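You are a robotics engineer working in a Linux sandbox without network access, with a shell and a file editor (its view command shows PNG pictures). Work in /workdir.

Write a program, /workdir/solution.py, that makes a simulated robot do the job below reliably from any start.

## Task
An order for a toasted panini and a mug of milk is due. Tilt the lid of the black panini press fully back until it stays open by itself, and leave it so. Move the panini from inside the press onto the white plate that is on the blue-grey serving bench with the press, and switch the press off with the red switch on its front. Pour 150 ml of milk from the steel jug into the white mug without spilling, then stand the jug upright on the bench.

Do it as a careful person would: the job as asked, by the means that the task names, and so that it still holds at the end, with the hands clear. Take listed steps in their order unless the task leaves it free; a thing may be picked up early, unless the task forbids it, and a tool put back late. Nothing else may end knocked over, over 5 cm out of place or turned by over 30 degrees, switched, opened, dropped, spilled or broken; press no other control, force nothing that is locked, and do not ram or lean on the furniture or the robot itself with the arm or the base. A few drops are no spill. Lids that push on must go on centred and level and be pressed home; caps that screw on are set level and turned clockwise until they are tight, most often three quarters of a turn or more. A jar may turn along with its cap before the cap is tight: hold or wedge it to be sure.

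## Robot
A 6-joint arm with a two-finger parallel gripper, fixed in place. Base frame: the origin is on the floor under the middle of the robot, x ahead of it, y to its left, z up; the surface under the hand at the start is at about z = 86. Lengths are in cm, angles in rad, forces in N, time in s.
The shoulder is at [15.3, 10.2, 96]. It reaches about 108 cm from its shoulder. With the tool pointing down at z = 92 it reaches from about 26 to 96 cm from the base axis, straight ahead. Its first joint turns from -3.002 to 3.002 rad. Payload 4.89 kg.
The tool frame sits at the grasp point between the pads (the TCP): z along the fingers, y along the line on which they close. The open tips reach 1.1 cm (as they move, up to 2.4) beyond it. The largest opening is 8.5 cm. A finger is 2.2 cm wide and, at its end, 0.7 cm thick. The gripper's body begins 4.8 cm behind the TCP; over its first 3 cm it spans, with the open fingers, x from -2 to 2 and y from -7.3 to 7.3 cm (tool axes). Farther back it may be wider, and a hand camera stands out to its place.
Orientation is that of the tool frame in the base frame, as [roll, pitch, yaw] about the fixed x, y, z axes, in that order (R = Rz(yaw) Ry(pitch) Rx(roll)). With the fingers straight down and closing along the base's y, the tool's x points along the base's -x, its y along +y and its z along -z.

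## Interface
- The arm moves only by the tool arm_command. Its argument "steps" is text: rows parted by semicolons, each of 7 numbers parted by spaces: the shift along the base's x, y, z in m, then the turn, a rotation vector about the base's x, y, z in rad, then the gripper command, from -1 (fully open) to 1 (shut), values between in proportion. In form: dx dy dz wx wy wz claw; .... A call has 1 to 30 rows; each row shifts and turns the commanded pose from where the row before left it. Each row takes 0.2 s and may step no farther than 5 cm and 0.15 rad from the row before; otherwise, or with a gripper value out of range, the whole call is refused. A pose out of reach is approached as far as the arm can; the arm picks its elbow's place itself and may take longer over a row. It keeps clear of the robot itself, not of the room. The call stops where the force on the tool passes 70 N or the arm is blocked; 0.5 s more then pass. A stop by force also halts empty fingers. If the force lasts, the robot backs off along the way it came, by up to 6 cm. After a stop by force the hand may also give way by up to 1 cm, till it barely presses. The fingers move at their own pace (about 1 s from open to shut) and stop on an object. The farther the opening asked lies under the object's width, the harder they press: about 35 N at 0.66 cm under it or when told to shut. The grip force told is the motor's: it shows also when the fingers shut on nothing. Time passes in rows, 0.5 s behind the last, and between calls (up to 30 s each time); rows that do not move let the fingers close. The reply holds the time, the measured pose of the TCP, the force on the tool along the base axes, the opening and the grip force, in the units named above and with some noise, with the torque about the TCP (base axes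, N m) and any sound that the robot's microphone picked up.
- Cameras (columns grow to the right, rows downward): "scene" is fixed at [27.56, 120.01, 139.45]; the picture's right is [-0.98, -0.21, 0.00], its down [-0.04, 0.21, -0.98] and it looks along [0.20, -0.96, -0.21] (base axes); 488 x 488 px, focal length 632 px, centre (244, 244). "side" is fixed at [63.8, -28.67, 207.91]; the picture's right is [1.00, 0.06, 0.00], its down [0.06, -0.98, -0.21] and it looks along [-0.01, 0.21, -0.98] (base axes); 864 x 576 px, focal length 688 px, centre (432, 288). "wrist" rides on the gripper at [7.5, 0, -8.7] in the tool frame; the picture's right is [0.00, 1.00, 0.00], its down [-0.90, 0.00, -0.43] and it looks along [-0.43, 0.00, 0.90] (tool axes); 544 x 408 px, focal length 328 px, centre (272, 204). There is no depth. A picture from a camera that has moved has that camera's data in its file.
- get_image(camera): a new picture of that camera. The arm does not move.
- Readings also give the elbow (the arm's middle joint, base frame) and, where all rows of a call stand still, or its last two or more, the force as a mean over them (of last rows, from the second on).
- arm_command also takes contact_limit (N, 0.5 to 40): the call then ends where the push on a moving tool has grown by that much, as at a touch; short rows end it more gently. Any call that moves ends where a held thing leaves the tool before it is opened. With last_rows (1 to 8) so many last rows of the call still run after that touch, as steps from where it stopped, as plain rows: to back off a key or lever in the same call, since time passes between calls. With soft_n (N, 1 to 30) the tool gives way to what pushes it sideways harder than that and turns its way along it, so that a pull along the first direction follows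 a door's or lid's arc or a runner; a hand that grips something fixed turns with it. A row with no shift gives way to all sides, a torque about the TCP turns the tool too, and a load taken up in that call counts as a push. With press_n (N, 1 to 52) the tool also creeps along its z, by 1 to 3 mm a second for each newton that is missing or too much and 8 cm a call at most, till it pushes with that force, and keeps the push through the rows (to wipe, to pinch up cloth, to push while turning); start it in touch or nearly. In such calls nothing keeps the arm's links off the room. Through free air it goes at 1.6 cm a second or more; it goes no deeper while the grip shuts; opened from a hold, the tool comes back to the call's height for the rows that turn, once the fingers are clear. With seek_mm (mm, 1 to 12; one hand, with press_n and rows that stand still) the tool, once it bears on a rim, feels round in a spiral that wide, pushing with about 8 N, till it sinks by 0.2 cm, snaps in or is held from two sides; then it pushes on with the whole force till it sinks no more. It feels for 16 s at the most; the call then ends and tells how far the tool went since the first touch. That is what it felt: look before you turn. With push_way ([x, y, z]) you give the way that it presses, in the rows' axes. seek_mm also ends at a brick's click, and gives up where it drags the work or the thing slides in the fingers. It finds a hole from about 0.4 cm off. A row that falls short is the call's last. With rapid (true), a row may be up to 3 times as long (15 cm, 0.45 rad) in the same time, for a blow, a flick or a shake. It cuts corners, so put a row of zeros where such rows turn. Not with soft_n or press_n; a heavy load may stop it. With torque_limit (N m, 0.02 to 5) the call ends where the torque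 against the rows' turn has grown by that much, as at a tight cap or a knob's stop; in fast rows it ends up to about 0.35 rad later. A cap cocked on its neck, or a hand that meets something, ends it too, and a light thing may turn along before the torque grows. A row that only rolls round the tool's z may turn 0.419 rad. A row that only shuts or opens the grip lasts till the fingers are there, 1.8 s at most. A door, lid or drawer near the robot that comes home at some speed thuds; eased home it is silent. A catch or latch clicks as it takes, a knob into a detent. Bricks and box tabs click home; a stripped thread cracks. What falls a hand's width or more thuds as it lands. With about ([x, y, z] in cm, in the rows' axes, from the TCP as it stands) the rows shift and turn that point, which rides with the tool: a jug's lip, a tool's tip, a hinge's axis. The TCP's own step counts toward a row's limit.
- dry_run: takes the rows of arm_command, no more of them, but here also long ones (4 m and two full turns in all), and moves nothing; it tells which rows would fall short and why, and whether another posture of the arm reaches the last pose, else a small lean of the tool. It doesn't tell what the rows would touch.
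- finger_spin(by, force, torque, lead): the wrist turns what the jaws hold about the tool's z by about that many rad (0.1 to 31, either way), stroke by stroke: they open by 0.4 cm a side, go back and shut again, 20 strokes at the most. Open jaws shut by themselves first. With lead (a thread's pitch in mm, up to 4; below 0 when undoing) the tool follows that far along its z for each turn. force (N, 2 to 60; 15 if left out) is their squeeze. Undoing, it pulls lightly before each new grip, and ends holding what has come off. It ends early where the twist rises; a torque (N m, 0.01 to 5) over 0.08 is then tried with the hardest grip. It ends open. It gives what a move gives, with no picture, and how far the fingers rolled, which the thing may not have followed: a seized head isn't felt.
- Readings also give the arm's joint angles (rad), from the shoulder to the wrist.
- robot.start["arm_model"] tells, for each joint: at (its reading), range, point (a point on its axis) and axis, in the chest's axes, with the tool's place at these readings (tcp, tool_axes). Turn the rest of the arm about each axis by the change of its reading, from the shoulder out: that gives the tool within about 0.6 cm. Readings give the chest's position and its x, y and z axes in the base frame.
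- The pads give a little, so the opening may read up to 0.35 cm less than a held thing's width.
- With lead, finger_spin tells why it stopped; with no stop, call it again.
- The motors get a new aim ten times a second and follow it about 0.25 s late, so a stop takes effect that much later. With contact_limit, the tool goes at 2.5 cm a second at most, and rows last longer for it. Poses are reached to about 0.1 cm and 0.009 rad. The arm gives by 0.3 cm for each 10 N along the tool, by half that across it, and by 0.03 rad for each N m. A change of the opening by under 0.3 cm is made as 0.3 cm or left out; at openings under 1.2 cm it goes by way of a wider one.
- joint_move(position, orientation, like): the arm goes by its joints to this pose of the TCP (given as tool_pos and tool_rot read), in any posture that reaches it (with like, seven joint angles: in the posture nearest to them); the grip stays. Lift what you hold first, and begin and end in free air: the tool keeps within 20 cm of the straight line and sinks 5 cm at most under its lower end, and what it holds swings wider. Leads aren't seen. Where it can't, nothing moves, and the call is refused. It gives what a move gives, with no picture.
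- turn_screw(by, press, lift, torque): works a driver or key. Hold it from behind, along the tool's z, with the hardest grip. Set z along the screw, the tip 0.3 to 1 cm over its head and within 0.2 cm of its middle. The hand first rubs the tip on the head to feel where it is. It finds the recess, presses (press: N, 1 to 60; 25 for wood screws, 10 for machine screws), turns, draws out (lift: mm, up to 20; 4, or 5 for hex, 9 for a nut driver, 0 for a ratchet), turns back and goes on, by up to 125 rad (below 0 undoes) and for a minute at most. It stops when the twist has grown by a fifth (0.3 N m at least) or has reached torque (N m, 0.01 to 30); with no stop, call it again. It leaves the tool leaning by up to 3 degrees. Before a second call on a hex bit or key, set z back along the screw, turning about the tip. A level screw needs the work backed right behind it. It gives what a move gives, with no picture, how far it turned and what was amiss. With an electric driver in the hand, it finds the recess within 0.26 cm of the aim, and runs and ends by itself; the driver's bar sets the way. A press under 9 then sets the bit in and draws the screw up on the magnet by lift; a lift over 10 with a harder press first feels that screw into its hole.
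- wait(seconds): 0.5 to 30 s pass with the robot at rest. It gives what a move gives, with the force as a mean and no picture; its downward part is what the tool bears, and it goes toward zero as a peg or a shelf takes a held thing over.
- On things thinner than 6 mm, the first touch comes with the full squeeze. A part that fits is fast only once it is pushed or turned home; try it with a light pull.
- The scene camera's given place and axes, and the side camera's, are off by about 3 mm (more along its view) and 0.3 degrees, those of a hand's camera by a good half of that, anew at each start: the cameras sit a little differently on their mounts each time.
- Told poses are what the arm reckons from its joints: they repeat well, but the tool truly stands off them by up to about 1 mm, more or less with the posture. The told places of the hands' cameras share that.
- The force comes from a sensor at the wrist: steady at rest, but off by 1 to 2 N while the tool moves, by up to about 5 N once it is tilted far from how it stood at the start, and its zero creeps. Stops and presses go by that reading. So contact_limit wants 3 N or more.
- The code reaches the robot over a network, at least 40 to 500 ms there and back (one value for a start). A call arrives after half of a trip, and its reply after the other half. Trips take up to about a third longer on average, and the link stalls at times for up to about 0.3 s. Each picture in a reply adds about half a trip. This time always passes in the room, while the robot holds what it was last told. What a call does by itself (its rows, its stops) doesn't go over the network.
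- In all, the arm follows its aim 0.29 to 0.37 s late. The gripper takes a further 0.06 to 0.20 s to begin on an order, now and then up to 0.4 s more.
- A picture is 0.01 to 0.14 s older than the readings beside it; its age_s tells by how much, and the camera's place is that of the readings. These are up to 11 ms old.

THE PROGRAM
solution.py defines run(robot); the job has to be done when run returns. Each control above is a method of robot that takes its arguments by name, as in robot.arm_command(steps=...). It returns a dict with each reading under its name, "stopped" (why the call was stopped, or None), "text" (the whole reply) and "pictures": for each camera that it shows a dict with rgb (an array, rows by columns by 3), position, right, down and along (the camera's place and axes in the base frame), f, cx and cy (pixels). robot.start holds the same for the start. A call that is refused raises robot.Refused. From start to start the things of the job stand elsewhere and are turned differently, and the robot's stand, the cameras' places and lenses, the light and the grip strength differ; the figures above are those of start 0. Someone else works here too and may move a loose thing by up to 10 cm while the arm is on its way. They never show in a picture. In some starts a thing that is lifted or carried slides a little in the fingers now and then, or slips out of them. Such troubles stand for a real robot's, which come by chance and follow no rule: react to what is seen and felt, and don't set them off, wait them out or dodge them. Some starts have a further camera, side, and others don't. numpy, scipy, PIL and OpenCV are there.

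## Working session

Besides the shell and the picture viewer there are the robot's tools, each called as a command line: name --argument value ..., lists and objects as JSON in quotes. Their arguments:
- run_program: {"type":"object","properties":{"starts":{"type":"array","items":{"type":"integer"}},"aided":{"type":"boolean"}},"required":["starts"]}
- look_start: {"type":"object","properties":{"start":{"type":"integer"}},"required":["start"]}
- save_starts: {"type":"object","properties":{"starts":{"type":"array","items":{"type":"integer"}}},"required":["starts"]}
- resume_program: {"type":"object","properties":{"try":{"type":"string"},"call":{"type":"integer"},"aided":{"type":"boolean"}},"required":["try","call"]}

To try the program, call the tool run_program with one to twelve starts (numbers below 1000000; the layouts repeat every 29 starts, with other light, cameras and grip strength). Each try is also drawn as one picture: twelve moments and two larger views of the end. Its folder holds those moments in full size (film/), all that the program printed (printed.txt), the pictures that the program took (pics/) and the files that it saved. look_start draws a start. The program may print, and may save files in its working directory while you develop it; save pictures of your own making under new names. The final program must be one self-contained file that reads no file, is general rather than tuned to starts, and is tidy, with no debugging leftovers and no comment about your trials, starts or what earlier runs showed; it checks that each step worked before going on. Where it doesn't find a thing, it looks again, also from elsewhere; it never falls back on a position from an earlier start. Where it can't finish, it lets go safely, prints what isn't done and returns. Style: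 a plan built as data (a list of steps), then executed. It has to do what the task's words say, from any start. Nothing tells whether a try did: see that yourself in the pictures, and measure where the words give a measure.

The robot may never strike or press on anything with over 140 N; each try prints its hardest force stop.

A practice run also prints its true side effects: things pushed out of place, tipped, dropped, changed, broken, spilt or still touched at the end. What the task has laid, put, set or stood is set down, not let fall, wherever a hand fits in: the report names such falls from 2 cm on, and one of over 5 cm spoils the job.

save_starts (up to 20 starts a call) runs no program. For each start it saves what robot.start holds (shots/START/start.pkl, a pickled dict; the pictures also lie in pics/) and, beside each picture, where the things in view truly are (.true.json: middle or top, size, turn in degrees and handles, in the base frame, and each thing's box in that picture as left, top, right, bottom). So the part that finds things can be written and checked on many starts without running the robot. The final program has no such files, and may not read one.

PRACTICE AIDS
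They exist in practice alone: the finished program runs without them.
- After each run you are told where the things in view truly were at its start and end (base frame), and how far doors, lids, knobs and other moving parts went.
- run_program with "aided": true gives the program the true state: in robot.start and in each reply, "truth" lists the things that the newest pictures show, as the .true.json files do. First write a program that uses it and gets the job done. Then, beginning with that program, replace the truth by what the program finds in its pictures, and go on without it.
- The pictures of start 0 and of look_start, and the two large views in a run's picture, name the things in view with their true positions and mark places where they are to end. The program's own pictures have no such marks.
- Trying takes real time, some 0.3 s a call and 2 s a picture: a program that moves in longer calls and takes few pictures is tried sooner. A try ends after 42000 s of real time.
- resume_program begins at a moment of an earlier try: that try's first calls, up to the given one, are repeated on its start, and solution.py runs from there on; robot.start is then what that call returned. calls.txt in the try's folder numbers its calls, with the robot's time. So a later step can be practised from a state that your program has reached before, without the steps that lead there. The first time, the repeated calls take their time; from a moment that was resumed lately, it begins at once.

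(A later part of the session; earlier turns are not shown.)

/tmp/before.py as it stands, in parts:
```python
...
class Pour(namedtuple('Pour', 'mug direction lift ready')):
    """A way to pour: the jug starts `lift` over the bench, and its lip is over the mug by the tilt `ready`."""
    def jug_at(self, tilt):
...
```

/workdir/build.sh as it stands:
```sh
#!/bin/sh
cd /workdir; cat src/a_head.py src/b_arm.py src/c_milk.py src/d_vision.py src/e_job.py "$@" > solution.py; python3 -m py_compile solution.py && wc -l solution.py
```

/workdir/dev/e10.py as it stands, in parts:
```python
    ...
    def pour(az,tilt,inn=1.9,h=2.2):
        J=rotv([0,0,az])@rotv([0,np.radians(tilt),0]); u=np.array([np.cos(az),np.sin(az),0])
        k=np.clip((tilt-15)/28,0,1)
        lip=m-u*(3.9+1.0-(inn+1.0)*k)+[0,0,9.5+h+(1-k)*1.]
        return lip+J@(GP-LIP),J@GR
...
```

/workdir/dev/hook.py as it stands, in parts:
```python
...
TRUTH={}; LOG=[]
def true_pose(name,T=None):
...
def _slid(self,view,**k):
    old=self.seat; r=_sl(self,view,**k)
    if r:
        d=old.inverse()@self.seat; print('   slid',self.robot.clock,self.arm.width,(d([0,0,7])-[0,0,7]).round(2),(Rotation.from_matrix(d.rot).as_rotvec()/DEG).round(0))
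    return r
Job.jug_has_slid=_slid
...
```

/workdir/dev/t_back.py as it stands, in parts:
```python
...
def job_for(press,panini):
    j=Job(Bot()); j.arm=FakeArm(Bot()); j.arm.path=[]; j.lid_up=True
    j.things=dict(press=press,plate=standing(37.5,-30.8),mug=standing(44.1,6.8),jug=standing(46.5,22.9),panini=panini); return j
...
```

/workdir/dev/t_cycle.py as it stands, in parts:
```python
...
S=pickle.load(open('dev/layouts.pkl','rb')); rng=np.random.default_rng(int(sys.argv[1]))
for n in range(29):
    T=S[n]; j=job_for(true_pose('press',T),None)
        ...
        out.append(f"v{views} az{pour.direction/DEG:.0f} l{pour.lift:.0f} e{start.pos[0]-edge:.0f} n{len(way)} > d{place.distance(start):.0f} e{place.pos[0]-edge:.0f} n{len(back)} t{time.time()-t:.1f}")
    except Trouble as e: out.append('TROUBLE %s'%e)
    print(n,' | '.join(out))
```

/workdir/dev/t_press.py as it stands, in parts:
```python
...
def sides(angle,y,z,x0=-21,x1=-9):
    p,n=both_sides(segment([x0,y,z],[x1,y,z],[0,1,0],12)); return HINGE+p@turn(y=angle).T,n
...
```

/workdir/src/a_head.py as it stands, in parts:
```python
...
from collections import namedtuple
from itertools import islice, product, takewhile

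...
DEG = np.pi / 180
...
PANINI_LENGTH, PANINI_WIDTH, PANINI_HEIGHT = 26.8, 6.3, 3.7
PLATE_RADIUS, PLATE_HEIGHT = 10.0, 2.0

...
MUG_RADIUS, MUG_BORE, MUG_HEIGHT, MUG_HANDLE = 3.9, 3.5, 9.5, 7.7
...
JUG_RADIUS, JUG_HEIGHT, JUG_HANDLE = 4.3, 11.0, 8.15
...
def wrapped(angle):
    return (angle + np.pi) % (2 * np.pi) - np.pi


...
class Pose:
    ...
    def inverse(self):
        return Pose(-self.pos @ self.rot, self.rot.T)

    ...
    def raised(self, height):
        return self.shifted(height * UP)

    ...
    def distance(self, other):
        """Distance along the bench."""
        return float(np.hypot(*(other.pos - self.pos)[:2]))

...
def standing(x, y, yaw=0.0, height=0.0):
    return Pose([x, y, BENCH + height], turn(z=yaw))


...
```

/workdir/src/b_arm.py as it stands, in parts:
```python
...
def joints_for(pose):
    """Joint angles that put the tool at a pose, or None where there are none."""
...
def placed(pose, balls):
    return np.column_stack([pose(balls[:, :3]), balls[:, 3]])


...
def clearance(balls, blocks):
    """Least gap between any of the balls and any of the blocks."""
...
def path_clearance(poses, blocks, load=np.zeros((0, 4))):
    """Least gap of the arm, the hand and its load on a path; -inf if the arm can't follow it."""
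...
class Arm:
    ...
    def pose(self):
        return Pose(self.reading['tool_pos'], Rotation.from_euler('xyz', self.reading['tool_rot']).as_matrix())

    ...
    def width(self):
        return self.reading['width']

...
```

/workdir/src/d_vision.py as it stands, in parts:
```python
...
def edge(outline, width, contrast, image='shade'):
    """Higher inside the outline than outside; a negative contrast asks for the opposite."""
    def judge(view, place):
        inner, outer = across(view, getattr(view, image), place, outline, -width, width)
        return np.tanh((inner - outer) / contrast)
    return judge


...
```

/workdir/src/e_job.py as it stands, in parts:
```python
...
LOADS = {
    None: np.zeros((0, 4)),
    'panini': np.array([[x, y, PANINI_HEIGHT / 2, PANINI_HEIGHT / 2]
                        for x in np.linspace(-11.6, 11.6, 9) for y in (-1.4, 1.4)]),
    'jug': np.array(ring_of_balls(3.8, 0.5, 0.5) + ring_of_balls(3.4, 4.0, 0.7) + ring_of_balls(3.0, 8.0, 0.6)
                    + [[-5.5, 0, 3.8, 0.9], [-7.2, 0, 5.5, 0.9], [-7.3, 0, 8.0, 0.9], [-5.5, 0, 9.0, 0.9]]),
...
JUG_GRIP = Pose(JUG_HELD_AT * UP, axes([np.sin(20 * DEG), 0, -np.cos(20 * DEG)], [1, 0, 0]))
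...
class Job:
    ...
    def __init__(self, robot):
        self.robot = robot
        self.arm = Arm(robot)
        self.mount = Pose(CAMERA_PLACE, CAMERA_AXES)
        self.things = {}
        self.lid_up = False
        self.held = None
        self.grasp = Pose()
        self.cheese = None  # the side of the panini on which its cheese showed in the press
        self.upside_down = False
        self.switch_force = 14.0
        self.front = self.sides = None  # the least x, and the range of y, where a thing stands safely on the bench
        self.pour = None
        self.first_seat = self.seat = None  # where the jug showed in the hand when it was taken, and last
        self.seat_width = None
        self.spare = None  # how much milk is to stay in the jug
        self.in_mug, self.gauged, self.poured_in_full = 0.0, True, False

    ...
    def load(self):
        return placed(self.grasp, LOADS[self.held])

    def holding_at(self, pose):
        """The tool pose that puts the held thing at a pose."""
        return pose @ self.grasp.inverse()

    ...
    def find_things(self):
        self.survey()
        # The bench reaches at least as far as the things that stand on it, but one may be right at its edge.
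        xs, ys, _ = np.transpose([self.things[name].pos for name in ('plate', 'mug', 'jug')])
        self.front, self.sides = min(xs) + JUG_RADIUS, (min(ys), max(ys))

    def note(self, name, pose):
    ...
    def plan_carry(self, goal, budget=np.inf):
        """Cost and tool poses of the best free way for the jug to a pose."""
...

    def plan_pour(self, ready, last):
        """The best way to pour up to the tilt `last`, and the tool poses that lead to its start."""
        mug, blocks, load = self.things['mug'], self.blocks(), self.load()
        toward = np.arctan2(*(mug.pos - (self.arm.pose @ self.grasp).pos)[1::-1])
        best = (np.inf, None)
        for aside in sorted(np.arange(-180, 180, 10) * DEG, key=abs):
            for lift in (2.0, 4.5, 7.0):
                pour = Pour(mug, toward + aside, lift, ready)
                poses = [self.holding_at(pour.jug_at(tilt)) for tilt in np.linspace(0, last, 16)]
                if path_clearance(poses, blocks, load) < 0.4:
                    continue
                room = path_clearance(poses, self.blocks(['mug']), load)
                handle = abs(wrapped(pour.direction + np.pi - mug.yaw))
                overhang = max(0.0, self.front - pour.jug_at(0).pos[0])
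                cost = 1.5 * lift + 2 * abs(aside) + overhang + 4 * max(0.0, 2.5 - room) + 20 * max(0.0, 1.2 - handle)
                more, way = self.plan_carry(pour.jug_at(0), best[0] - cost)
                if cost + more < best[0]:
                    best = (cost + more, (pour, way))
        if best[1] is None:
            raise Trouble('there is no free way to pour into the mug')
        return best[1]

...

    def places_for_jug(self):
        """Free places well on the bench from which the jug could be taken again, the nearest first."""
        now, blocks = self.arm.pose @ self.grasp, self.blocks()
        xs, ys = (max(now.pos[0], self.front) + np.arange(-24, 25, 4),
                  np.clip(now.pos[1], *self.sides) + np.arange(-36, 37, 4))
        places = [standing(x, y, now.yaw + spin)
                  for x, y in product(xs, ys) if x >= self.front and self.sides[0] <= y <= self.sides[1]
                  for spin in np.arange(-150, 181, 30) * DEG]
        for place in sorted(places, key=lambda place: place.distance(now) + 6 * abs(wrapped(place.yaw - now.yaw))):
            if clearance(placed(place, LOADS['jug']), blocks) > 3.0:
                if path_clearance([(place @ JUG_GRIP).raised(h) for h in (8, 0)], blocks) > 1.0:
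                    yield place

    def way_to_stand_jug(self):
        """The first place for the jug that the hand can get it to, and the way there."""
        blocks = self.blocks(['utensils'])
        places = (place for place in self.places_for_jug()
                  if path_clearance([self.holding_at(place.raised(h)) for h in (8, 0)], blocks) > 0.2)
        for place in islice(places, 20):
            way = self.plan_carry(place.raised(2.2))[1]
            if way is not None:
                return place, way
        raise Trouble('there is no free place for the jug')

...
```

```bash
cd /workdir && grep -n "overhang" src/e_job.py && python3 - <<'EOF'
s=open('src/e_job.py').read()
old='''                cost = 1.5 * lift + 2 * abs(aside) + overhang + 4 * max(0.0, 2.5 - room) + 20 * max(0.0, 1.2 - handle)
'''
new='''                cost = (1.5 * lift + 2 * abs(aside) + 3 * overhang
                        + 4 * max(0.0, 2.5 - room) + 20 * max(0.0, 1.2 - handle))
'''
assert old in s; open('src/e_job.py','w').write(s.replace(old,new))
EOF
./build.sh; python3 dev/t_cycle.py 0 | grep -E "^(1|2|7|18|21|24) "; for s in 1 2; do python3 dev/t_cycle.py $s > /tmp/c$s.txt & done; wait; for s in 3 4; do python3 dev/t_cycle.py $s > /tmp/c$s.txt & done; wait; grep -hE "TROUBLE|v[012] | e-|l[0-9]+ e[0-5] |t[3-9]\.|t[0-9][0-9]\.| l7 " /tmp/c?.txt
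```

```text
554:                overhang = max(0.0, self.front - pour.jug_at(0).pos[0])
555:                cost = 1.5 * lift + 2 * abs(aside) + overhang + 4 * max(0.0, 2.5 - room) + 20 * max(0.0, 1.2 - handle)
1519 solution.py
1 v4 az-54 l2 e16 n73 > d3 e17 n9 t0.9 | v4 az-55 l2 e16 n7 > d4 e16 n9 t0.8 | v4 az-55 l2 e16 n9 > d4 e16 n8 t0.9
2 v4 az50 l2 e11 n31 > d20 e10 n22 t1.2 | v4 az47 l2 e10 n22 > d22 e12 n24 t1.3 | v4 az47 l2 e10 n23 > d20 e10 n22 t1.4
7 v4 az-87 l2 e10 n13 > d3 e11 n9 t0.8 | v4 az-89 l2 e11 n7 > d4 e11 n8 t0.8 | v4 az-89 l2 e11 n8 > d4 e11 n8 t0.7
18 v4 az-232 l2 e19 n33 > d23 e17 n24 t0.9 | v4 az-225 l2 e20 n26 > d23 e17 n24 t0.8 | v4 az-226 l2 e20 n26 > d4 e24 n13 t0.7
21 v4 az-222 l2 e11 n33 > d4 e15 n8 t0.8 | v4 az130 l2 e10 n9 > d7 e17 n13 t0.7 | v4 az146 l2 e12 n9 > d4 e16 n8 t0.7
24 v4 az-39 l2 e19 n22 > d3 e16 n9 t0.9 | v4 az14 l2 e17 n79 > d6 e13 n9 t1.9 | v4 az13 l2 e17 n9 > d6 e13 n9 t0.7
26 TROUBLE there is no free place for the jug
26 TROUBLE there is no free place for the jug
```

```bash
cd /workdir && grep -l TROUBLE /tmp/c?.txt; sed -e 's/^for n in range(29):/for n in range(27):/' -e "s/except Trouble as e: out.append('TROUBLE %s'%e)/except Trouble as e:\n        now=j.arm.pose@j.grasp; print(n,e,{k:(v.pos[:2].round(1),round(v.yaw\/DEG)) for k,v in j.things.items()},'now',now.pos.round(1),round(now.yaw\/DEG),now.rot[:,2].round(2),j.front,j.sides,joints_for(j.arm.pose).round(2),path_clearance([j.arm.pose],j.blocks(),j.load()));P=list(islice(j.places_for_jug(),25));print([(p.pos[:2].round(),round(p.yaw\/DEG),round(path_clearance([j.holding_at(p.raised(h)) for h in (8,0)],j.blocks(['utensils'])),1)) for p in P])/" -e "s/^    print(n,' | '.join(out))//" dev/t_cycle.py > /tmp/tc.py; for f in $(grep -l TROUBLE /tmp/c?.txt); do s=${f:6:1};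 python3 /tmp/tc.py $s & done; wait
```

```text
/tmp/c1.txt
/tmp/c4.txt
26 there is no free place for the jug {'press': (array([98.3, -7. ]), 0), 'plate': (array([ 40.7, -33.1]), 0), 'mug': (array([ 46.5, -14.2]), 162), 'jug': (array([46.8, 30.8]), 97), 'panini': (array([ 40.7, -33.1]), 90)} now [46.5 -4.1 86.1] -83 [-0.   -0.03  1.  ] 45.0 (np.float64(-33.1), np.float64(30.78583768811851)) [-0.24 -0.1   2.25  2.23  1.91 -1.82] 1.9343733625383215
[]
26 there is no free place for the jug {'press': (array([98.3, -7. ]), 0), 'plate': (array([ 40.7, -33.1]), 0), 'mug': (array([ 47.1, -10.5]), 162), 'jug': (array([46.8, 30.8]), 97), 'panini': (array([ 40.7, -33.1]), 90)} now [47.  -0.3 86.8] -101 [ 0.   -0.05  1.  ] 45.0 (np.float64(-33.1), np.float64(30.78583768811851)) [-0.15 -0.08  2.23  2.2   1.92 -1.73] 2.0714890815402285
[]
```

```bash
cd /workdir && python3 - <<'EOF'
s=open('src/e_job.py').read()
def rep(a,b):
    global s
    assert s.count(a)==1,(s.count(a),a); s=s.replace(a,b)
rep('''        self.front = self.sides = None  # the least x, and the range of y, where a thing stands safely on the bench
''','''        self.edge = self.sides = None  # how far the bench is known to reach: its least x, and its range of y
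''')
rep('''        # The bench reaches at least as far as the things that stand on it, but one may be right at its edge.
        xs, ys, _ = np.transpose([self.things[name].pos for name in ('plate', 'mug', 'jug')])
        self.front, self.sides = min(xs) + JUG_RADIUS, (min(ys), max(ys))
''','''        # The bench reaches at least as far as the feet of the things that stand on it.
        xs, ys, _ = np.transpose([self.things[name].pos for name in ('plate', 'mug', 'jug')])
        self.edge, self.sides = min(xs - [PLATE_FOOT, MUG_RADIUS, JUG_RADIUS]), (min(ys), max(ys))
''')
rep('''                overhang = max(0.0, self.front - pour.jug_at(0).pos[0])
                cost = (1.5 * lift + 2 * abs(aside) + 3 * overhang
''','''                cost = (1.5 * lift + 2 * abs(aside) + self.edge_cost(pour.jug_at(0))
''')
rep('''    def plan_pour(self''','''    def edge_cost(self, place):
        """What it costs to have the jug nearer to the bench's edge than its own width."""
        return 3 * max(0.0, self.edge + 2 * JUG_RADIUS - place.pos[0])

    def plan_pour(self''')
a=s.index('    def places_for_jug'); b=s.index('    def way_to_stand_jug')
s=s[:a]+'''    def places_for_jug(self):
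        """Free places on the bench from which the jug could be taken again, the handiest first."""
        now, blocks = self.arm.pose @ self.grasp, self.blocks()
        xs, ys = self.edge + JUG_RADIUS + np.arange(0, 29, 2.2), now.pos[1] + np.arange(-44, 45, 4)
        places = [standing(x, y, now.yaw + spin) for x, y in product(xs, ys) if self.sides[0] <= y <= self.sides[1]
                  for spin in np.arange(-150, 181, 30) * DEG]
        places.sort(key=lambda place: (place.distance(now) + 6 * abs(wrapped(place.yaw - now.yaw))
                                       + self.edge_cost(place)))
        for place in places:
            if clearance(placed(place, LOADS['jug']), blocks) > 3.0:
                if path_clearance([(place @ JUG_GRIP).raised(h) for h in (8, 0)], blocks) > 1.0:
                    yield place

'''+s[b:]
rep('''        """The first place for the jug that the hand can get it to, and the way there."""
''','''        """A place that the hand can get the jug to, at worst the one it came from, and the way there."""
''')
rep('''        for place in islice(places, 20):
''','''        for place in chain(islice(places, 20), [self.things['jug']]):
''')
open('src/e_job.py','w').write(s)
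h=open('src/a_head.py').read()
h=h.replace("import islice,","import chain, islice,").replace("PLATE_RADIUS, PLATE_HEIGHT = 10.0, 2.0","PLATE_RADIUS, PLATE_FOOT, PLATE_HEIGHT = 10.0, 7.0, 2.0")
open('src/a_head.py','w').write(h)
EOF
./build.sh; sed -i 's/j.front/j.edge/' dev/t_cycle.py; for s in 0 1; do python3 dev/t_cycle.py $s > /tmp/c$s.txt & done; wait; for s in 3 4; do python3 dev/t_cycle.py $s > /tmp/c$s.txt & done; wait; for s in 2 5; do python3 dev/t_cycle.py $s > /tmp/c$s.txt & done; wait; cut -d'|' -f1,2 /tmp/c0.txt; echo; grep -hE "TROUBLE|v[012] | e-|e[0-5] |t[3-9]\.|t[0-9][0-9]\.| l7 " /tmp/c?.txt
```

```text
1522 solution.py
0 v4 az-160 l2 e16 n26 > d2 e18 n7 t0.6 | v4 az-165 l2 e16 n8 > d2 e18 n11 t0.6 
1 v4 az16 l2 e13 n19 > d2 e10 n8 t0.8 | v4 az22 l2 e13 n7 > d2 e10 n8 t1.0 
2 v4 az50 l2 e11 n31 > d2 e8 n7 t1.2 | v4 az52 l2 e11 n7 > d3 e8 n11 t0.7 
3 v4 az-123 l2 e21 n43 > d2 e20 n10 t0.8 | v4 az-125 l2 e21 n9 > d2 e23 n12 t0.7 
4 v4 az-76 l2 e23 n60 > d3 e23 n8 t0.7 | v4 az-79 l2 e24 n10 > d3 e21 n8 t0.7 
5 v4 az-125 l2 e13 n13 > d4 e16 n8 t0.7 | v4 az-131 l2 e14 n7 > d3 e16 n7 t0.7 
6 v4 az-98 l2 e16 n49 > d3 e17 n9 t0.7 | v4 az-89 l2 e15 n7 > d2 e15 n10 t0.7 
7 v4 az-87 l2 e10 n13 > d3 e11 n9 t0.7 | v4 az-89 l2 e11 n7 > d4 e11 n8 t0.8 
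8 v4 az-119 l2 e12 n12 > d3 e15 n12 t0.8 | v4 az-127 l2 e13 n10 > d2 e15 n11 t0.7 
9 v4 az-125 l2 e13 n39 > d3 e12 n10 t0.6 | v4 az-125 l2 e13 n7 > d4 e16 n8 t0.6 
10 v4 az-122 l2 e20 n30 > d3 e20 n9 t0.8 | v4 az-124 l2 e21 n8 > d3 e20 n9 t0.9 
11 v4 az-118 l2 e20 n58 > d2 e22 n11 t0.8 | v4 az-123 l2 e20 n7 > d2 e22 n12 t0.7 
12 v4 az-75 l2 e22 n34 > d2 e23 n9 t0.7 | v4 az-81 l2 e23 n7 > d2 e23 n9 t0.7 
13 v4 az-96 l2 e15 n19 > d4 e18 n8 t0.8 | v4 az-94 l2 e14 n8 > d3 e14 n9 t0.8 
14 v4 az-104 l2 e19 n54 > d2 e18 n9 t0.7 | v4 az-97 l2 e18 n7 > d4 e18 n8 t0.7 
15 v4 az-75 l2 e16 n18 > d4 e12 n9 t0.7 | v4 az-79 l2 e17 n8 > d4 e17 n9 t0.7 
16 v4 az-119 l2 e11 n27 > d2 e13 n10 t0.6 | v4 az-121 l2 e12 n9 > d3 e15 n7 t0.5 
17 v4 az-66 l2 e18 n55 > d4 e18 n9 t0.8 | v4 az-72 l2 e19 n8 > d3 e20 n9 t0.8 
18 v4 az-232 l2 e19 n33 > d23 e16 n24 t0.9 | v4 az-91 l2 e13 n40 > d5 e13 n13 t0.7 
19 v4 az10 l2 e14 n30 > d1 e13 n7 t0.8 | v4 az8 l2 e14 n9 > d4 e13 n12 t0.7 
20 v4 az-85 l2 e20 n16 > d2 e20 n10 t0.7 | v4 az-88 l2 e20 n10 > d3 e20 n9 t0.7 
21 v4 az-222 l2 e11 n33 > d2 e13 n7 t0.9 | v4 az144 l2 e12 n10 > d3 e13 n11 t0.8 
22 v4 az-116 l2 e18 n22 > d4 e22 n8 t0.9 | v4 az-132 l2 e20 n8 > d3 e19 n9 t0.8 
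23 v4 az-105 l2 e12 n36 > d4 e12 n8 t0.6 | v4 az-110 l2 e13 n9 > d3 e12 n9 t0.6 
24 v4 az-39 l2 e19 n22 > d4 e15 n10 t0.9 | v4 az-144 l7 e34 n33 > d17 e19 n23 t3.1 
25 v4 az-144 l2 e16 n36 > d2 e17 n10 t0.8 | v4 az-139 l2 e15 n10 > d4 e15 n8 t1.0 
26 v4 az-107 l2 e22 n45 > d4 e22 n8 t0.9 | v4 az-102 l2 e21 n8 > d5 e20 n12 t0.8 
27 v4 az-75 l2 e23 n20 > d3 e24 n9 t0.7 | v4 az-81 l2 e24 n9 > d2 e24 n10 t0.7 
28 v4 az-108 l2 e20 n33 > d3 e23 n7 t0.7 | v4 az-123 l2 e22 n8 > d5 e23 n8 t0.9 

24 v4 az-39 l2 e19 n22 > d4 e15 n10 t0.9 | v4 az-144 l7 e34 n33 > d17 e19 n23 t3.1 | v4 az-153 l7 e35 n24 > d20 e17 n25 t1.0
```

```bash
cd /workdir && cat > /tmp/t24.py <<'EOF'
exec(open('dev/t_back.py').read().split("if __name__")[0])
import pickle,time
exec(open('dev/hook.py').read().split('class Spy')[0])
S=pickle.load(open('dev/layouts.pkl','rb'))
for n in (24,18):
    T=S[n]; j=job_for(true_pose('press',T),None)
    for k in ('plate','mug','jug'): j.things[k]=true_pose(k,T)
    j.things['panini']=standing(*j.things['plate'].pos[:2],np.pi/2,1.8)
    j.survey=lambda:None; j.find_things(); mug=j.things['mug']; print(n,mug.pos,mug.yaw/DEG)
    j.held,j.grasp='jug',JUG_GRIP.inverse(); B,L=j.blocks(),j.load()
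    for az in range(-180,180,10):
        row=[]
        for lift in (2,4.5,7):
            pour=Pour(mug,az*DEG,lift,48*DEG); poses=[j.holding_at(pour.jug_at(t)) for t in np.linspace(0,85*DEG,16)]
            row.append(round(float(path_clearance(poses,B,L)),1))
        q=np.array([joints_for(p) for p in poses if joints_for(p) is not None])
        print(az,row,'handle',round(abs(wrapped(az*DEG+np.pi-mug.yaw)),1),q.min(0).round(1) if len(q) else '',q.max(0).round(1) if len(q) else '')
EOF
python3 /tmp/t24.py | head -37
```

```text
24 [53.78713229  3.29299262 86.        ] 108.0
-180 [-1.3, 1.1, 1.6] handle 1.9 [-0.3 -0.   1.4  1.5  1.3 -0.2] [-0.2  0.4  2.5  3.8  1.6 -0.1]
-170 [-1.3, 1.1, 1.6] handle 1.7 [-0.4 -0.   1.4  1.5  1.  -0.4] [-0.1  0.4  2.5  3.7  1.7 -0.3]
-160 [-1.3, 1.1, 1.6] handle 1.5 [-0.5 -0.   1.4  1.5  0.8 -0.6] [-0.1  0.4  2.5  3.6  1.7 -0.4]
-150 [-1.3, 1.1, 1.6] handle 1.4 [-0.5 -0.   1.4  1.5  0.7 -0.8] [-0.   0.4  2.5  3.4  1.7 -0.5]
-140 [-1.3, 1.1, 1.6] handle 1.2 [-0.6 -0.   1.5  1.6  0.5 -1. ] [ 0.   0.4  2.5  3.   1.8 -0.6]
-130 [-1.3, 1.1, 1.6] handle 1.0 [-0.6 -0.   1.5  1.6  0.4 -1.3] [ 0.1  0.3  2.4  2.6  1.8 -0.8]
-120 [-1.3, 1.1, 1.6] handle 0.8 [-0.6 -0.   1.6  1.7  0.4 -1.7] [ 0.1  0.3  2.3  2.2  1.9 -0.9]
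-110 [-1.3, 1.1, 1.2] handle 0.7 [-0.6 -0.   1.7  1.7  0.5 -2.1] [ 0.1  0.2  2.2  2.   1.9 -1.1]
-100 [-1.3, 0.1, 0.1] handle 0.5 [-0.6 -0.   1.8  1.4  0.6 -2.3] [ 0.1  0.2  2.1  1.9  1.9 -1.2]
-90 [-1.1, -1.1, -1.1] handle 0.3 [-0.5 -0.   1.9  1.2  0.7 -2.5] [ 0.2  0.1  2.   1.9  1.9 -1.4]
-80 [-0.8, -0.7, -0.5] handle 0.1 [-0.5 -0.   1.8  1.1  0.8 -2.7] [ 0.2  0.2  1.9  2.   1.9 -1.6]
-70 [-1.3, -1.2, -1.1] handle 0.0 [-0.5 -0.1  1.7  1.   0.9 -2.8] [ 0.2  0.3  2.   2.1  1.9 -1.8]
-60 [-1.3, -0.8, -0.8] handle 0.2 [-0.4 -0.1  1.6  0.9  1.  -2.8] [ 0.1  0.3  2.1  2.2  1.9 -2. ]
-50 [-0.6, -0.6, -0.6] handle 0.4 [-0.4 -0.2  1.5  0.8  1.1 -2.9] [ 0.1  0.4  2.2  2.2  1.9 -2.2]
-40 [0.5, 0.5, 0.5] handle 0.6 [-0.3 -0.2  1.5  0.8  1.2 -3. ] [ 0.   0.4  2.3  2.3  1.8 -2.4]
-30 [-inf, -inf, -inf] handle 0.7 [-0.3 -0.3  1.4  0.8  1.4 -3. ] [-0.   0.5  2.3  2.3  1.7 -2.7]
-20 [-inf, -inf, -inf] handle 0.9 [-0.2 -0.4  1.4  0.7  1.5 -3.1] [-0.1  0.5  2.4  2.3  1.6 -2.9]
-10 [-inf, -inf, -inf] handle 1.1 [-0.2 -0.4  1.4  0.7  1.5  3.1] [-0.2  0.5  2.4  2.3  1.6  3.1]
0 [-inf, -inf, -inf] handle 1.3 [-0.4 -0.5  1.3  0.7  1.5  2.8] [-0.2  0.5  2.4  2.3  1.7  3.1]
10 [-inf, -inf, -inf] handle 1.4 [-0.5 -0.5  1.4  0.7  1.4  2.5] [-0.1  0.5  2.4  2.2  1.8  3. ]
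20 [0.2, 0.6, 1.6] handle 1.6 [-0.5 -0.5  1.4  0.8  1.3  2.3] [-0.1  0.5  2.4  2.2  2.   3. ]
30 [-1.6, -0.4, 1.5] handle 1.8 [-0.6 -0.4  1.4  0.8  1.3  2. ] [-0.   0.5  2.3  2.1  2.1  2.9]
40 [-2.0, -0.7, 1.5] handle 2.0 [-0.6 -0.3  1.5  0.9  1.2  1.8] [0.  0.4 2.3 2.  2.2 2.8]
50 [-2.0, -0.8, 1.5] handle 2.1 [-0.6 -0.3  1.5  1.   1.2  1.6] [0.  0.4 2.2 2.  2.3 2.7]
60 [-1.7, -0.4, 1.5] handle 2.3 [-0.6 -0.2  1.6  1.1  1.2  1.4] [0.1 0.4 2.1 1.9 2.4 2.6]
70 [0.1, 0.5, 1.6] handle 2.5 [-0.6 -0.1  1.7  1.3  1.2  1.3] [0.1 0.3 2.1 1.9 2.5 2.4]
80 [1.0, 1.1, 1.6] handle 2.7 [-0.6 -0.1  1.9  1.5  1.3  1.1] [0.1 0.2 2.  2.  2.6 2.2]
90 [0.2, 1.1, 1.6] handle 2.8 [-0.6 -0.   1.9  1.7  1.3  1. ] [0.1 0.2 2.  2.1 2.7 1.9]
100 [-1.3, 1.1, 1.6] handle 3.0 [-0.5  0.   1.8  1.7  1.3  0.8] [0.1 0.2 2.1 2.4 2.7 1.5]
110 [-1.3, 1.1, 1.6] handle 3.1 [-0.5  0.   1.7  1.6  1.3  0.7] [0.1 0.2 2.2 2.9 2.7 1.1]
120 [-1.3, 1.1, 1.6] handle 2.9 [-0.4  0.   1.6  1.6  1.4  0.6] [0.1 0.2 2.3 3.2 2.5 0.9]
130 [-1.3, 1.1, 1.6] handle 2.8 [-0.4  0.   1.6  1.5  1.4  0.4] [0.1 0.3 2.3 3.5 2.4 0.7]
140 [-1.3, 1.1, 1.6] handle 2.6 [-0.4  0.   1.5  1.5  1.5  0.3] [0.  0.3 2.4 3.6 2.2 0.5]
150 [-1.3, 1.1, 1.6] handle 2.4 [-0.3  0.   1.5  1.5  1.5  0.2] [-0.1  0.4  2.4  3.7  2.   0.3]
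160 [-1.3, 1.1, 1.6] handle 2.2 [-0.3 -0.   1.4  1.5  1.5  0.1] [-0.1  0.4  2.5  3.8  1.8  0.1]
170 [-1.3, 1.1, 1.6] handle 2.1 [-0.2 -0.   1.4  1.5  1.5 -0. ] [-0.2  0.4  2.5  3.8  1.6 -0. ]
```

```bash
cd /workdir && python3 - <<'EOF'
s=open('src/e_job.py').read()
a=s.index('        for aside in sorted(np.arange(-180, 180, 10)'); b=s.index("        if best[1] is None:")
s=s[:a]+'''        for aside, lift in product(sorted(np.arange(-180, 180, 5) * DEG, key=abs), (2.0, 4.5, 7.0)):
            pour = Pour(mug, toward + aside, lift, ready)
            handle = abs(wrapped(pour.direction + np.pi - mug.yaw))
            cost = 1.5 * lift + 2 * abs(aside) + self.edge_cost(pour.jug_at(0)) + 20 * max(0.0, 1.2 - handle)
            if cost >= best[0]:
                continue
            poses = [self.holding_at(pour.jug_at(tilt)) for tilt in np.linspace(0, last, 16)]
            if path_clearance(poses, blocks, load) < 0.4:
                continue
            cost += 4 * max(0.0, 2.5 - path_clearance(poses, self.blocks(['mug']), load))
            more, way = self.plan_carry(pour.jug_at(0), best[0] - cost)
            if cost + more < best[0]:
                best = (cost + more, (pour, way))
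'''+s[b:]
open('src/e_job.py','w').write(s)
h=open('dev/hook.py').read()
h=h.replace('''(Rotation.from_matrix(d.rot).as_rotvec()/DEG).round(0))
''','''(Rotation.from_matrix(d.rot).as_rotvec()/DEG).round(0),'tilt',round(np.arccos(min(1,(self.arm.pose@self.grasp).rot[2,2]))/DEG),'true',TRUTH.get('steel milk jug',{}).get('tilt'))
''')
open('dev/hook.py','w').write(h)
EOF
./build.sh; for s in 0 1; do python3 dev/t_cycle.py $s > /tmp/c$s.txt & done; wait; grep -E "^(1|2|18|21|24) " /tmp/c0.txt;  grep -hE "TROUBLE|v[012] | e-|e[0-5] |t[3-9]\.|t[0-9][0-9]\.| l7 " /tmp/c[01].txt; ./build.sh dev/hook.py
```

```text
1522 solution.py
1 v4 az16 l2 e13 n19 > d2 e10 n8 t0.9 | v4 az17 l2 e13 n7 > d2 e10 n8 t0.3 | v4 az20 l2 e13 n10 > d2 e10 n7 t0.3
2 v4 az50 l2 e11 n31 > d2 e8 n7 t1.8 | v4 az52 l2 e11 n7 > d3 e8 n11 t0.2 | v4 az53 l2 e11 n7 > d3 e8 n7 t0.2
18 v4 az-232 l2 e19 n33 > d23 e16 n24 t1.1 | v4 az-91 l2 e13 n40 > d5 e13 n13 t0.6 | v4 az-93 l2 e13 n9 > d4 e13 n8 t0.3
21 v4 az-217 l2 e12 n32 > d4 e15 n8 t0.6 | v4 az147 l2 e12 n9 > d3 e13 n11 t0.1 | v4 az139 l2 e11 n8 > d2 e13 n7 t0.1
24 v4 az-39 l2 e19 n22 > d4 e15 n10 t1.3 | v4 az-39 l2 e19 n9 > d4 e15 n8 t1.2 | v4 az-38 l2 e19 n8 > d4 e15 n8 t1.3
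1603 solution.py
```

run_program --starts '[169,173,124,125,126,134,137,118]' --aided true

```text
start 169: the program ran to its end; ended at 276 s after 125 calls; force stops 0; side effects: none; picture: runs/046_start169/film.png
truly, at the start (base frame, cm): panini press lid middle [90.4, -2.0, 97.9], turned to 11.5 degrees (shut 0.0, open 100.0); cheese panini middle [88.0, -2.0, 93.6], turned 0.0 degrees; side plate middle [42.2, -18.7, 87.0], turned -50.0 degrees; panini press switch middle [77.9, -13.0, 88.7], turned to 7.0 degrees (shut -7.0, open 7.0); steel milk jug middle [32.0, 23.2, 91.5], turned 73.0 degrees; mug middle [53.2, 5.1, 90.7], turned 108.0 degrees; serving bench top [70.0, -53.3, 86.0], turned -90.0 degrees
truly, at the end (base frame, cm): panini press lid middle [107.9, -2.0, 106.1], turned to 100.0 degrees (shut 0.0, open 100.0); cheese panini middle [42.2, -18.6, 89.7], turned 16.0 degrees; side plate middle [42.2, -18.7, 87.0], turned -50.0 degrees; panini press switch middle [78.0, -13.1, 88.8], turned to -7.0 degrees (shut -7.0, open 7.0); steel milk jug middle [38.8, 5.0, 91.5], turned -167.0 degrees; mug middle [53.2, 5.1, 90.7], turned 108.0 degrees; serving bench top [70.0, -53.3, 86.0], turned -90.0 degrees; tongs middle [64.0, -3.6, 87.5], turned -90.0 degrees; loyalty card middle [61.5, -25.5, 86.0], turned -87.0 degrees
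truly, parts that move: panini press lid turns from 0 (shut) to 100 (open) degrees: 11.5 at the start, 11.5 to 100 on the way, 100 at the end; panini press switch turns from -7 (shut) to 7 (open) degrees: 7 at the start, -7 to 7 on the way, -7 at the end
lies 0.91 |  squeeze_gently 84.9 (6.24, 5.3) | heard click 128.0 | measure jug 198.8 154.1 | poured to 78.5 216.0 7.76 39.4 | measure mug 152.8 267.7 | The mug holds about 153 ml. | DONE 8

start 173: the program ran to its end; ended at 222 s after 124 calls; force stops 0; side effects: none; picture: runs/046_start173/film.png
truly, at the start (base frame, cm): panini press lid middle [90.4, -7.0, 97.9], turned to 11.5 degrees (shut 0.0, open 100.0); cheese panini middle [88.0, -7.0, 93.6], turned 0.0 degrees; side plate middle [37.5, -30.8, 87.0], turned -6.0 degrees; panini press switch middle [77.9, -18.0, 88.7], turned to 7.0 degrees (shut -7.0, open 7.0); steel milk jug middle [48.0, 21.7, 91.5], turned -39.0 degrees; mug middle [42.8, 5.5, 90.7], turned -135.0 degrees; serving bench top [70.0, -58.3, 86.0], turned -90.0 degrees
truly, at the end (base frame, cm): panini press lid middle [107.8, -7.0, 106.1], turned to 100.0 degrees (shut 0.0, open 100.0); cheese panini middle [37.5, -30.7, 89.7], turned 1.0 degrees; side plate middle [37.5, -30.8, 87.0], turned -6.0 degrees; panini press switch middle [78.0, -18.1, 88.8], turned to -7.0 degrees (shut -7.0, open 7.0); steel milk jug middle [46.1, 22.2, 91.5], turned 82.0 degrees; mug middle [42.8, 5.5, 90.7], turned -135.0 degrees; serving bench top [70.0, -58.3, 86.0], turned -90.0 degrees; tongs middle [64.0, -8.6, 87.5], turned -90.0 degrees
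truly, parts that move: panini press lid turns from 0 (shut) to 100 (open) degrees: 11.5 at the start, 11.5 to 100 on the way, 100 at the end; panini press switch turns from -7 (shut) to 7 (open) degrees: 7 at the start, -7 to 7 on the way, -7 at the end; spray bottle trigger turns from 0 (shut) to 20 (open) degrees: -0 at the start, -0 to -0 on the way, -0 at the end
lies 0.92 |  squeeze_gently 69.0 (6.24, 4.5) | heard click 106.3 | measure jug 197.7 127.5 | poured to 78.7 174.5 7.75 40.2 | measure mug 153.4 215.1 | The mug holds about 153 ml. | DONE 8

start 124: the program ran to its end; ended at 283 s after 150 calls; force stops 0; side effects: none; picture: runs/046_start124/film.png
truly, at the start (base frame, cm): panini press lid middle [85.4, -12.0, 97.9], turned to 11.5 degrees (shut 0.0, open 100.0); cheese panini middle [83.0, -12.0, 93.6], turned 0.0 degrees; side plate middle [31.1, -36.8, 87.0], turned -84.0 degrees; panini press switch middle [72.9, -23.0, 88.7], turned to 7.0 degrees (shut -7.0, open 7.0); steel milk jug middle [40.7, 4.0, 91.5], turned 59.0 degrees; mug middle [30.4, -16.9, 90.7], turned -79.0 degrees; serving bench top [65.0, -63.3, 86.0], turned -90.0 degrees
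truly, at the end (base frame, cm): panini press lid middle [102.8, -12.0, 106.1], turned to 100.0 degrees (shut 0.0, open 100.0); cheese panini middle [31.0, -36.7, 89.7], turned 61.0 degrees; side plate middle [31.1, -36.8, 87.0], turned -84.0 degrees; panini press switch middle [72.9, -23.0, 88.8], turned to -7.0 degrees (shut -7.0, open 7.0); steel milk jug middle [40.7, -6.3, 91.5], turned 51.0 degrees; mug middle [30.4, -16.9, 90.7], turned -79.0 degrees; serving bench top [65.0, -63.3, 86.0], turned -90.0 degrees; tongs middle [59.0, -13.6, 87.5], turned -90.0 degrees; paper napkin middle [62.1, 20.8, 86.4], its own corners [[54.5, 29.2, 86.4], [53.7, 13.2, 86.4], [69.7, 12.4, 86.4], [70.5, 28.4, 86.4]], 100% lying open; paper napkin middle [62.7, 20.8, 86.2], its own corners [[55.0, 29.1, 86.2], [54.4, 13.1, 86.2], [70.4, 12.5, 86.2], [71.0, 28.5, 86.2]], 100% lying open; paper napkin middle [62.4, 21.2, 86.3], its own corners [[54.3, 29.1, 86.3], [54.5, 13.1, 86.3], [70.5, 13.3, 86.3], [70.3, 29.3, 86.3]], 100% lying open; paper napkin middle [63.0, 21.2, 86.2], its own corners [[54.7, 28.9, 86.2], [55.3, 12.9, 86.2], [71.3, 13.5, 86.2], [70.7, 29.5, 86.2]], 100% lying open; napkin tray middle [63.0, 21.0, 87.1], turned -90.0 degrees
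truly, parts that move: panini press lid turns from 0 (shut) to 100 (open) degrees: 11.5 at the start, 11.5 to 100 on the way, 100 at the end; panini press switch turns from -7 (shut) to 7 (open) degrees: 7 at the start, -7 to 7 on the way, -7 at the end; spray bottle trigger turns from 0 (shut) to 20 (open) degrees: -0 at the start, -0 to -0 on the way, -0 at the end
lies 0.92 |  squeeze_gently 81.0 (6.23, 7.4) | heard click 127.3 | measure jug 214.6 151.1 | slid 179.3 7.68 [-0.05 -0.   -0.45] [0. 3. 3.] tilt 3 true 1 | pour the milk into the mug: the jug has slid in the fingers | poured to 76.1 231.3 7.75 33.9 | measure mug 149.2 275.9 | The mug holds about 149 ml. | DONE 8

start 125: the program ran to its end; ended at 280 s after 154 calls; force stops 0; side effects: none; picture: runs/046_start125/film.png
truly, at the start (base frame, cm): panini press lid middle [90.4, -7.0, 97.9], turned to 11.5 degrees (shut 0.0, open 100.0); cheese panini middle [88.0, -7.0, 93.6], turned 0.0 degrees; side plate middle [41.0, -32.5, 87.0], turned -97.0 degrees; panini press switch middle [77.9, -18.0, 88.7], turned to 7.0 degrees (shut -7.0, open 7.0); steel milk jug middle [40.6, 10.4, 91.5], turned -81.0 degrees; mug middle [35.6, -11.1, 90.7], turned -56.0 degrees; serving bench top [70.0, -58.3, 86.0], turned -90.0 degrees
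truly, at the end (base frame, cm): panini press lid middle [107.9, -7.0, 106.1], turned to 100.0 degrees (shut 0.0, open 100.0); cheese panini middle [41.1, -32.5, 89.7], turned -29.0 degrees; side plate middle [41.0, -32.5, 87.0], turned -97.0 degrees; panini press switch middle [78.0, -18.1, 88.8], turned to -7.0 degrees (shut -7.0, open 7.0); steel milk jug middle [47.3, -2.1, 91.5], turned 42.0 degrees; mug middle [35.6, -11.1, 90.7], turned -56.0 degrees; serving bench top [70.0, -58.3, 86.0], turned -90.0 degrees; tongs middle [64.0, -8.6, 87.5], turned -90.0 degrees
truly, parts that move: panini press lid turns from 0 (shut) to 100 (open) degrees: 11.5 at the start, 11.5 to 100 on the way, 100 at the end; panini press switch turns from -7 (shut) to 7 (open) degrees: 7 at the start, -7 to 7 on the way, -7 at the end; spray bottle trigger turns from 0 (shut) to 20 (open) degrees: -0 at the start, -0 to -0 on the way, -0 at the end
lies 0.92 |  squeeze_gently 76.8 (6.26, 4.8) | heard click 115.0 | measure jug 205.7 137.7 | slid 177.8 7.73 [ 0.13  0.03 -0.1 ] [  0. -25.   0.] tilt 23 true 26 | pour the milk into the mug: the jug has slid in the fingers | poured to 77.4 230.7 7.77 28.8 | measure mug 152.8 273.5 | The mug holds about 153 ml. | DONE 8

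start 126: the program ran to its end; ended at 258 s after 145 calls; force stops 0; side effects: none; picture: runs/046_start126/film.png
truly, at the start (base frame, cm): panini press lid middle [90.4, -12.0, 97.9], turned to 11.5 degrees (shut 0.0, open 100.0); cheese panini middle [88.0, -12.0, 93.6], turned 0.0 degrees; side plate middle [46.1, -38.7, 87.0], turned 106.0 degrees; panini press switch middle [77.9, -23.0, 88.7], turned to 7.0 degrees (shut -7.0, open 7.0); steel milk jug middle [42.0, 13.9, 91.5], turned 156.0 degrees; mug middle [43.8, -16.6, 90.7], turned -57.0 degrees; serving bench top [70.0, -63.3, 86.0], turned -90.0 degrees
truly, at the end (base frame, cm): panini press lid middle [107.8, -12.0, 106.1], turned to 100.0 degrees (shut 0.0, open 100.0); cheese panini middle [46.2, -38.4, 89.7], turned 1.0 degrees; side plate middle [46.1, -38.7, 87.0], turned 106.0 degrees; panini press switch middle [77.9, -23.1, 88.8], turned to -7.0 degrees (shut -7.0, open 7.0); steel milk jug middle [48.6, -1.0, 91.5], turned 60.0 degrees; mug middle [43.8, -16.6, 90.7], turned -57.0 degrees; serving bench top [70.0, -63.3, 86.0], turned -90.0 degrees; tongs middle [64.0, -13.6, 87.5], turned -90.0 degrees; paper napkin middle [67.1, 20.8, 86.4], its own corners [[59.5, 29.2, 86.4], [58.7, 13.2, 86.4], [74.7, 12.4, 86.4], [75.5, 28.4, 86.4]], 100% lying open; paper napkin middle [67.7, 20.8, 86.2], its own corners [[60.0, 29.1, 86.2], [59.4, 13.1, 86.2], [75.4, 12.5, 86.2], [76.0, 28.5, 86.2]], 100% lying open; paper napkin middle [67.4, 21.2, 86.3], its own corners [[59.3, 29.0, 86.3], [59.5, 13.0, 86.3], [75.5, 13.3, 86.3], [75.3, 29.3, 86.3]], 100% lying open; paper napkin middle [68.0, 21.2, 86.2], its own corners [[59.7, 28.9, 86.2], [60.3, 12.9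, 86.2], [76.3, 13.5, 86.2], [75.7, 29.5, 86.2]], 100% lying open; napkin tray middle [68.0, 21.0, 87.1], turned -90.0 degrees
truly, parts that move: panini press lid turns from 0 (shut) to 100 (open) degrees: 11.5 at the start, 11.5 to 100 on the way, 100 at the end; panini press switch turns from -7 (shut) to 7 (open) degrees: 7 at the start, -7 to 7 on the way, -7 at the end; spray bottle trigger turns from 0 (shut) to 20 (open) degrees: -0 at the start, -0 to -0 on the way, -0 at the end
lies 0.93 |  squeeze_gently 65.6 (6.24, 4.3) | heard click 101.1 | measure jug 193.5 123.9 | slid 158.8 7.44 [-0.18  0.   -1.96] [ 0. -3. -2.] tilt 3 true 0 | pour the milk into the mug: the jug has slid in the fingers | poured to 79.4 208.8 7.77 40.8 | measure mug 145.0 251.3 | The mug holds about 145 ml. | DONE 8

start 134: the program ran to its end; ended at 234 s after 125 calls; force stops 0; side effects: none; picture: runs/046_start134/film.png
truly, at the start (base frame, cm): panini press lid middle [90.4, -7.0, 97.9], turned to 11.5 degrees (shut 0.0, open 100.0); cheese panini middle [88.0, -7.0, 93.6], turned 0.0 degrees; side plate middle [39.2, -32.5, 87.0], turned -170.0 degrees; panini press switch middle [77.9, -18.0, 88.7], turned to 7.0 degrees (shut -7.0, open 7.0); steel milk jug middle [45.9, 7.0, 91.5], turned -161.0 degrees; mug middle [41.6, -9.6, 90.7], turned 44.0 degrees; serving bench top [70.0, -58.3, 86.0], turned -90.0 degrees
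truly, at the end (base frame, cm): panini press lid middle [107.8, -7.0, 106.1], turned to 100.0 degrees (shut 0.0, open 100.0); cheese panini middle [39.4, -32.3, 89.7], turned -44.0 degrees; side plate middle [39.2, -32.5, 87.0], turned -170.0 degrees; panini press switch middle [77.9, -18.0, 88.8], turned to -7.0 degrees (shut -7.0, open 7.0); steel milk jug middle [40.8, 4.9, 91.5], turned 89.0 degrees; mug middle [41.6, -9.6, 90.7], turned 44.0 degrees; serving bench top [70.0, -58.3, 86.0], turned -90.0 degrees; tongs middle [64.0, -8.6, 87.5], turned -90.0 degrees
truly, parts that move: panini press lid turns from 0 (shut) to 100 (open) degrees: 11.5 at the start, 11.5 to 100 on the way, 100 at the end; panini press switch turns from -7 (shut) to 7 (open) degrees: 7 at the start, -7 to 7 on the way, -7 at the end; spray bottle trigger turns from 0 (shut) to 20 (open) degrees: -0 at the start, -0 to -0 on the way, -0 at the end
lies 0.92 |  squeeze_gently 71.4 (6.25, 4.3) | heard click 104.8 | measure jug 196.7 127.0 | poured to 78.8 184.2 7.76 32.0 | measure mug 148.6 227.3 | The mug holds about 149 ml. | DONE 8

start 137: the program ran to its end; ended at 591 s after 425 calls; force stops 0; side effects: none; picture: runs/046_start137/film.png
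truly, at the start (base frame, cm): panini press lid middle [95.4, -7.0, 97.9], turned to 11.5 degrees (shut 0.0, open 100.0); cheese panini middle [93.0, -7.0, 93.6], turned 0.0 degrees; side plate middle [47.2, -22.8, 87.0], turned 156.0 degrees; panini press switch middle [82.9, -18.0, 88.7], turned to 7.0 degrees (shut -7.0, open 7.0); steel milk jug middle [38.2, 28.9, 91.5], turned 52.0 degrees; mug middle [37.7, 8.6, 90.7], turned 42.0 degrees; serving bench top [75.0, -58.3, 86.0], turned -90.0 degrees
truly, at the end (base frame, cm): panini press lid middle [112.8, -7.0, 106.1], turned to 100.0 degrees (shut 0.0, open 100.0); cheese panini middle [103.2, -7.2, 93.7], turned 0.0 degrees; side plate middle [47.2, -22.8, 87.0], turned 156.0 degrees; panini press switch middle [82.9, -18.0, 88.7], turned to 7.0 degrees (shut -7.0, open 7.0); steel milk jug middle [38.2, 28.9, 91.5], turned 52.0 degrees; mug middle [37.7, 8.6, 90.7], turned 42.0 degrees; serving bench top [75.0, -58.3, 86.0], turned -90.0 degrees; tongs middle [69.0, -8.6, 87.5], turned -90.0 degrees
truly, parts that move: panini press lid turns from 0 (shut) to 100 (open) degrees: 11.5 at the start, 11.5 to 100 on the way, 100 at the end; panini press switch turns from -7 (shut) to 7 (open) degrees: 7 at the start, 7 to 7 on the way, 7 at the end; spray bottle trigger turns from 0 (shut) to 20 (open) degrees: -0 at the start, -0 to -0 on the way, -0 at the end
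move the panini onto the plate: the panini has moved | lean 21 [100.9  -7.6  95.2] | lies 0.92 |  squeeze_gently 155.0 (5.98, 5.1) | stop 156.2 stopped in row 3: the held thing left the tool; the commanded pose is now the measured one [100.89, -7.57, 97.12] [-0.5, 0.5, 1.2] | move the panini onto the plate: a move was stopped: stopped in row 3: the held thing left the tool; the commanded pose is now the measured one | lean 21 [101.2  -7.5  95.2] | lies 0.92 |  squeeze_gently 244.7 (5.98, 8.2) | stop 245.9 stopped in row 3: the held thing left the tool; the commanded pose is now the measured one [101.25, -7.59, 97.11] [0.2, 0.5, 1.8] | move the panini onto the plate: a move was stopped: stopped in row 3: the held thing left the tool; the commanded pose is now the measured one | lean 21 [101.6  -7.5  95.2] | lies 0.93 |  squeeze_gently 354.0 (5.95, 4.3) | stop 355.2 stopped in row 3: the held thing left the tool; the commanded pose is now the measured one [101.51, -7.48, 97.15] [-0.5, 0.8, 0.9] | move the panini onto the plate: a move was stopped: stopped in row 3: the held thing left the tool; the commanded pose is now the measured one | lean 21 [101.8  -7.6  95.2] | lies 0.93 | stop 442.8 stopped in row 1: the held thing left the tool; the commanded pose is now the measured one [101.9, -7.58, 95.25] [0.0, 1.0, 1.4] |  squeeze_gently 444.0 (5.92, 5.0) | move the panini onto the plate: the panini slipped from the fingers | lean 21 [102.2  -7.4  95.2] | lies 0.93 | stop 543.7 stopped in row 1: the held thing left the tool; the commanded pose is now the measured one [102.14, -7.36, 95.3] [-0.5, 0.4, 2.2] |  squeeze_gently 553.6 (5.95, 4.3) | stop 554.8 stopped in row 3: the held thing left the tool; the commanded pose is now the measured one [102.11, -7.35, 97.09] [-1.8, 1.0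, 1.2] | move the panini onto the plate: a move was stopped: stopped in row 3: the held thing left the tool; the commanded pose is now the measured one | move the panini onto the plate: the panini lies where the hand cannot take it | move the panini onto the plate: the panini lies where the hand cannot take it | move the panini onto the plate: the panini lies where the hand cannot take it | NOT DONE: move the panini onto the plate; switch the press off; pour the milk into the mug; stand the jug on the bench; take the hand clear | DONE 3

start 118: the program ran to its end; ended at 354 s after 181 calls; force stops 0; side effects: none; picture: runs/046_start118/film.png
truly, at the start (base frame, cm): panini press lid middle [90.4, -7.0, 97.9], turned to 11.5 degrees (shut 0.0, open 100.0); cheese panini middle [88.0, -7.0, 93.6], turned 0.0 degrees; side plate middle [43.5, -29.8, 87.0], turned 134.0 degrees; panini press switch middle [77.9, -18.0, 88.7], turned to 7.0 degrees (shut -7.0, open 7.0); steel milk jug middle [35.2, 15.6, 91.5], turned -26.0 degrees; mug middle [44.2, 0.0, 90.7], turned 92.0 degrees; serving bench top [70.0, -58.3, 86.0], turned -90.0 degrees
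truly, at the end (base frame, cm): panini press lid middle [107.9, -7.0, 106.1], turned to 100.0 degrees (shut 0.0, open 100.0); cheese panini middle [43.5, -29.7, 89.7], turned 0.0 degrees; side plate middle [43.5, -29.8, 87.0], turned 134.0 degrees; panini press switch middle [78.0, -18.1, 88.8], turned to -7.0 degrees (shut -7.0, open 7.0); steel milk jug middle [32.6, -10.7, 91.5], turned -132.0 degrees; mug middle [44.2, 0.0, 90.7], turned 92.0 degrees; serving bench top [70.0, -58.3, 86.0], turned -90.0 degrees; tongs middle [64.0, -8.6, 87.5], turned -90.0 degrees
truly, parts that move: panini press lid turns from 0 (shut) to 100 (open) degrees: 11.5 at the start, 11.5 to 100 on the way, 100 at the end; panini press switch turns from -7 (shut) to 7 (open) degrees: 7 at the start, -7 to 7 on the way, -7 at the end; spray bottle trigger turns from 0 (shut) to 20 (open) degrees: -0 at the start, -0 to -0 on the way, -0 at the end
move the panini onto the plate: the panini has moved | lies 0.9 |  squeeze_gently 91.5 (6.23, 4.9) | stop 95.2 stopped in row 7: the held thing left the tool; the commanded pose is now the measured one [84.95, -19.91, 101.13] [-0.3, -0.4, 0.1] | move the panini onto the plate: a move was stopped: stopped in row 7: the held thing left the tool; the commanded pose is now the measured one | lies 0.9 |  squeeze_gently 136.7 (6.23, 6.0) | heard click 177.7 | measure jug 202.5 203.2 | slid 238.9 7.6 [ 0.01  0.03 -0.7 ] [0. 3. 4.] tilt 3 true 1 | pour the milk into the mug: the jug has slid in the fingers | poured to 77.9 296.8 7.75 21.7 | slid 315.7 7.68 [-0.03 -0.02 -0.55] [-0.  3. -1.] tilt 3 true 0 | measure mug 147.9 346.3 | The mug holds about 148 ml. | DONE 8
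```

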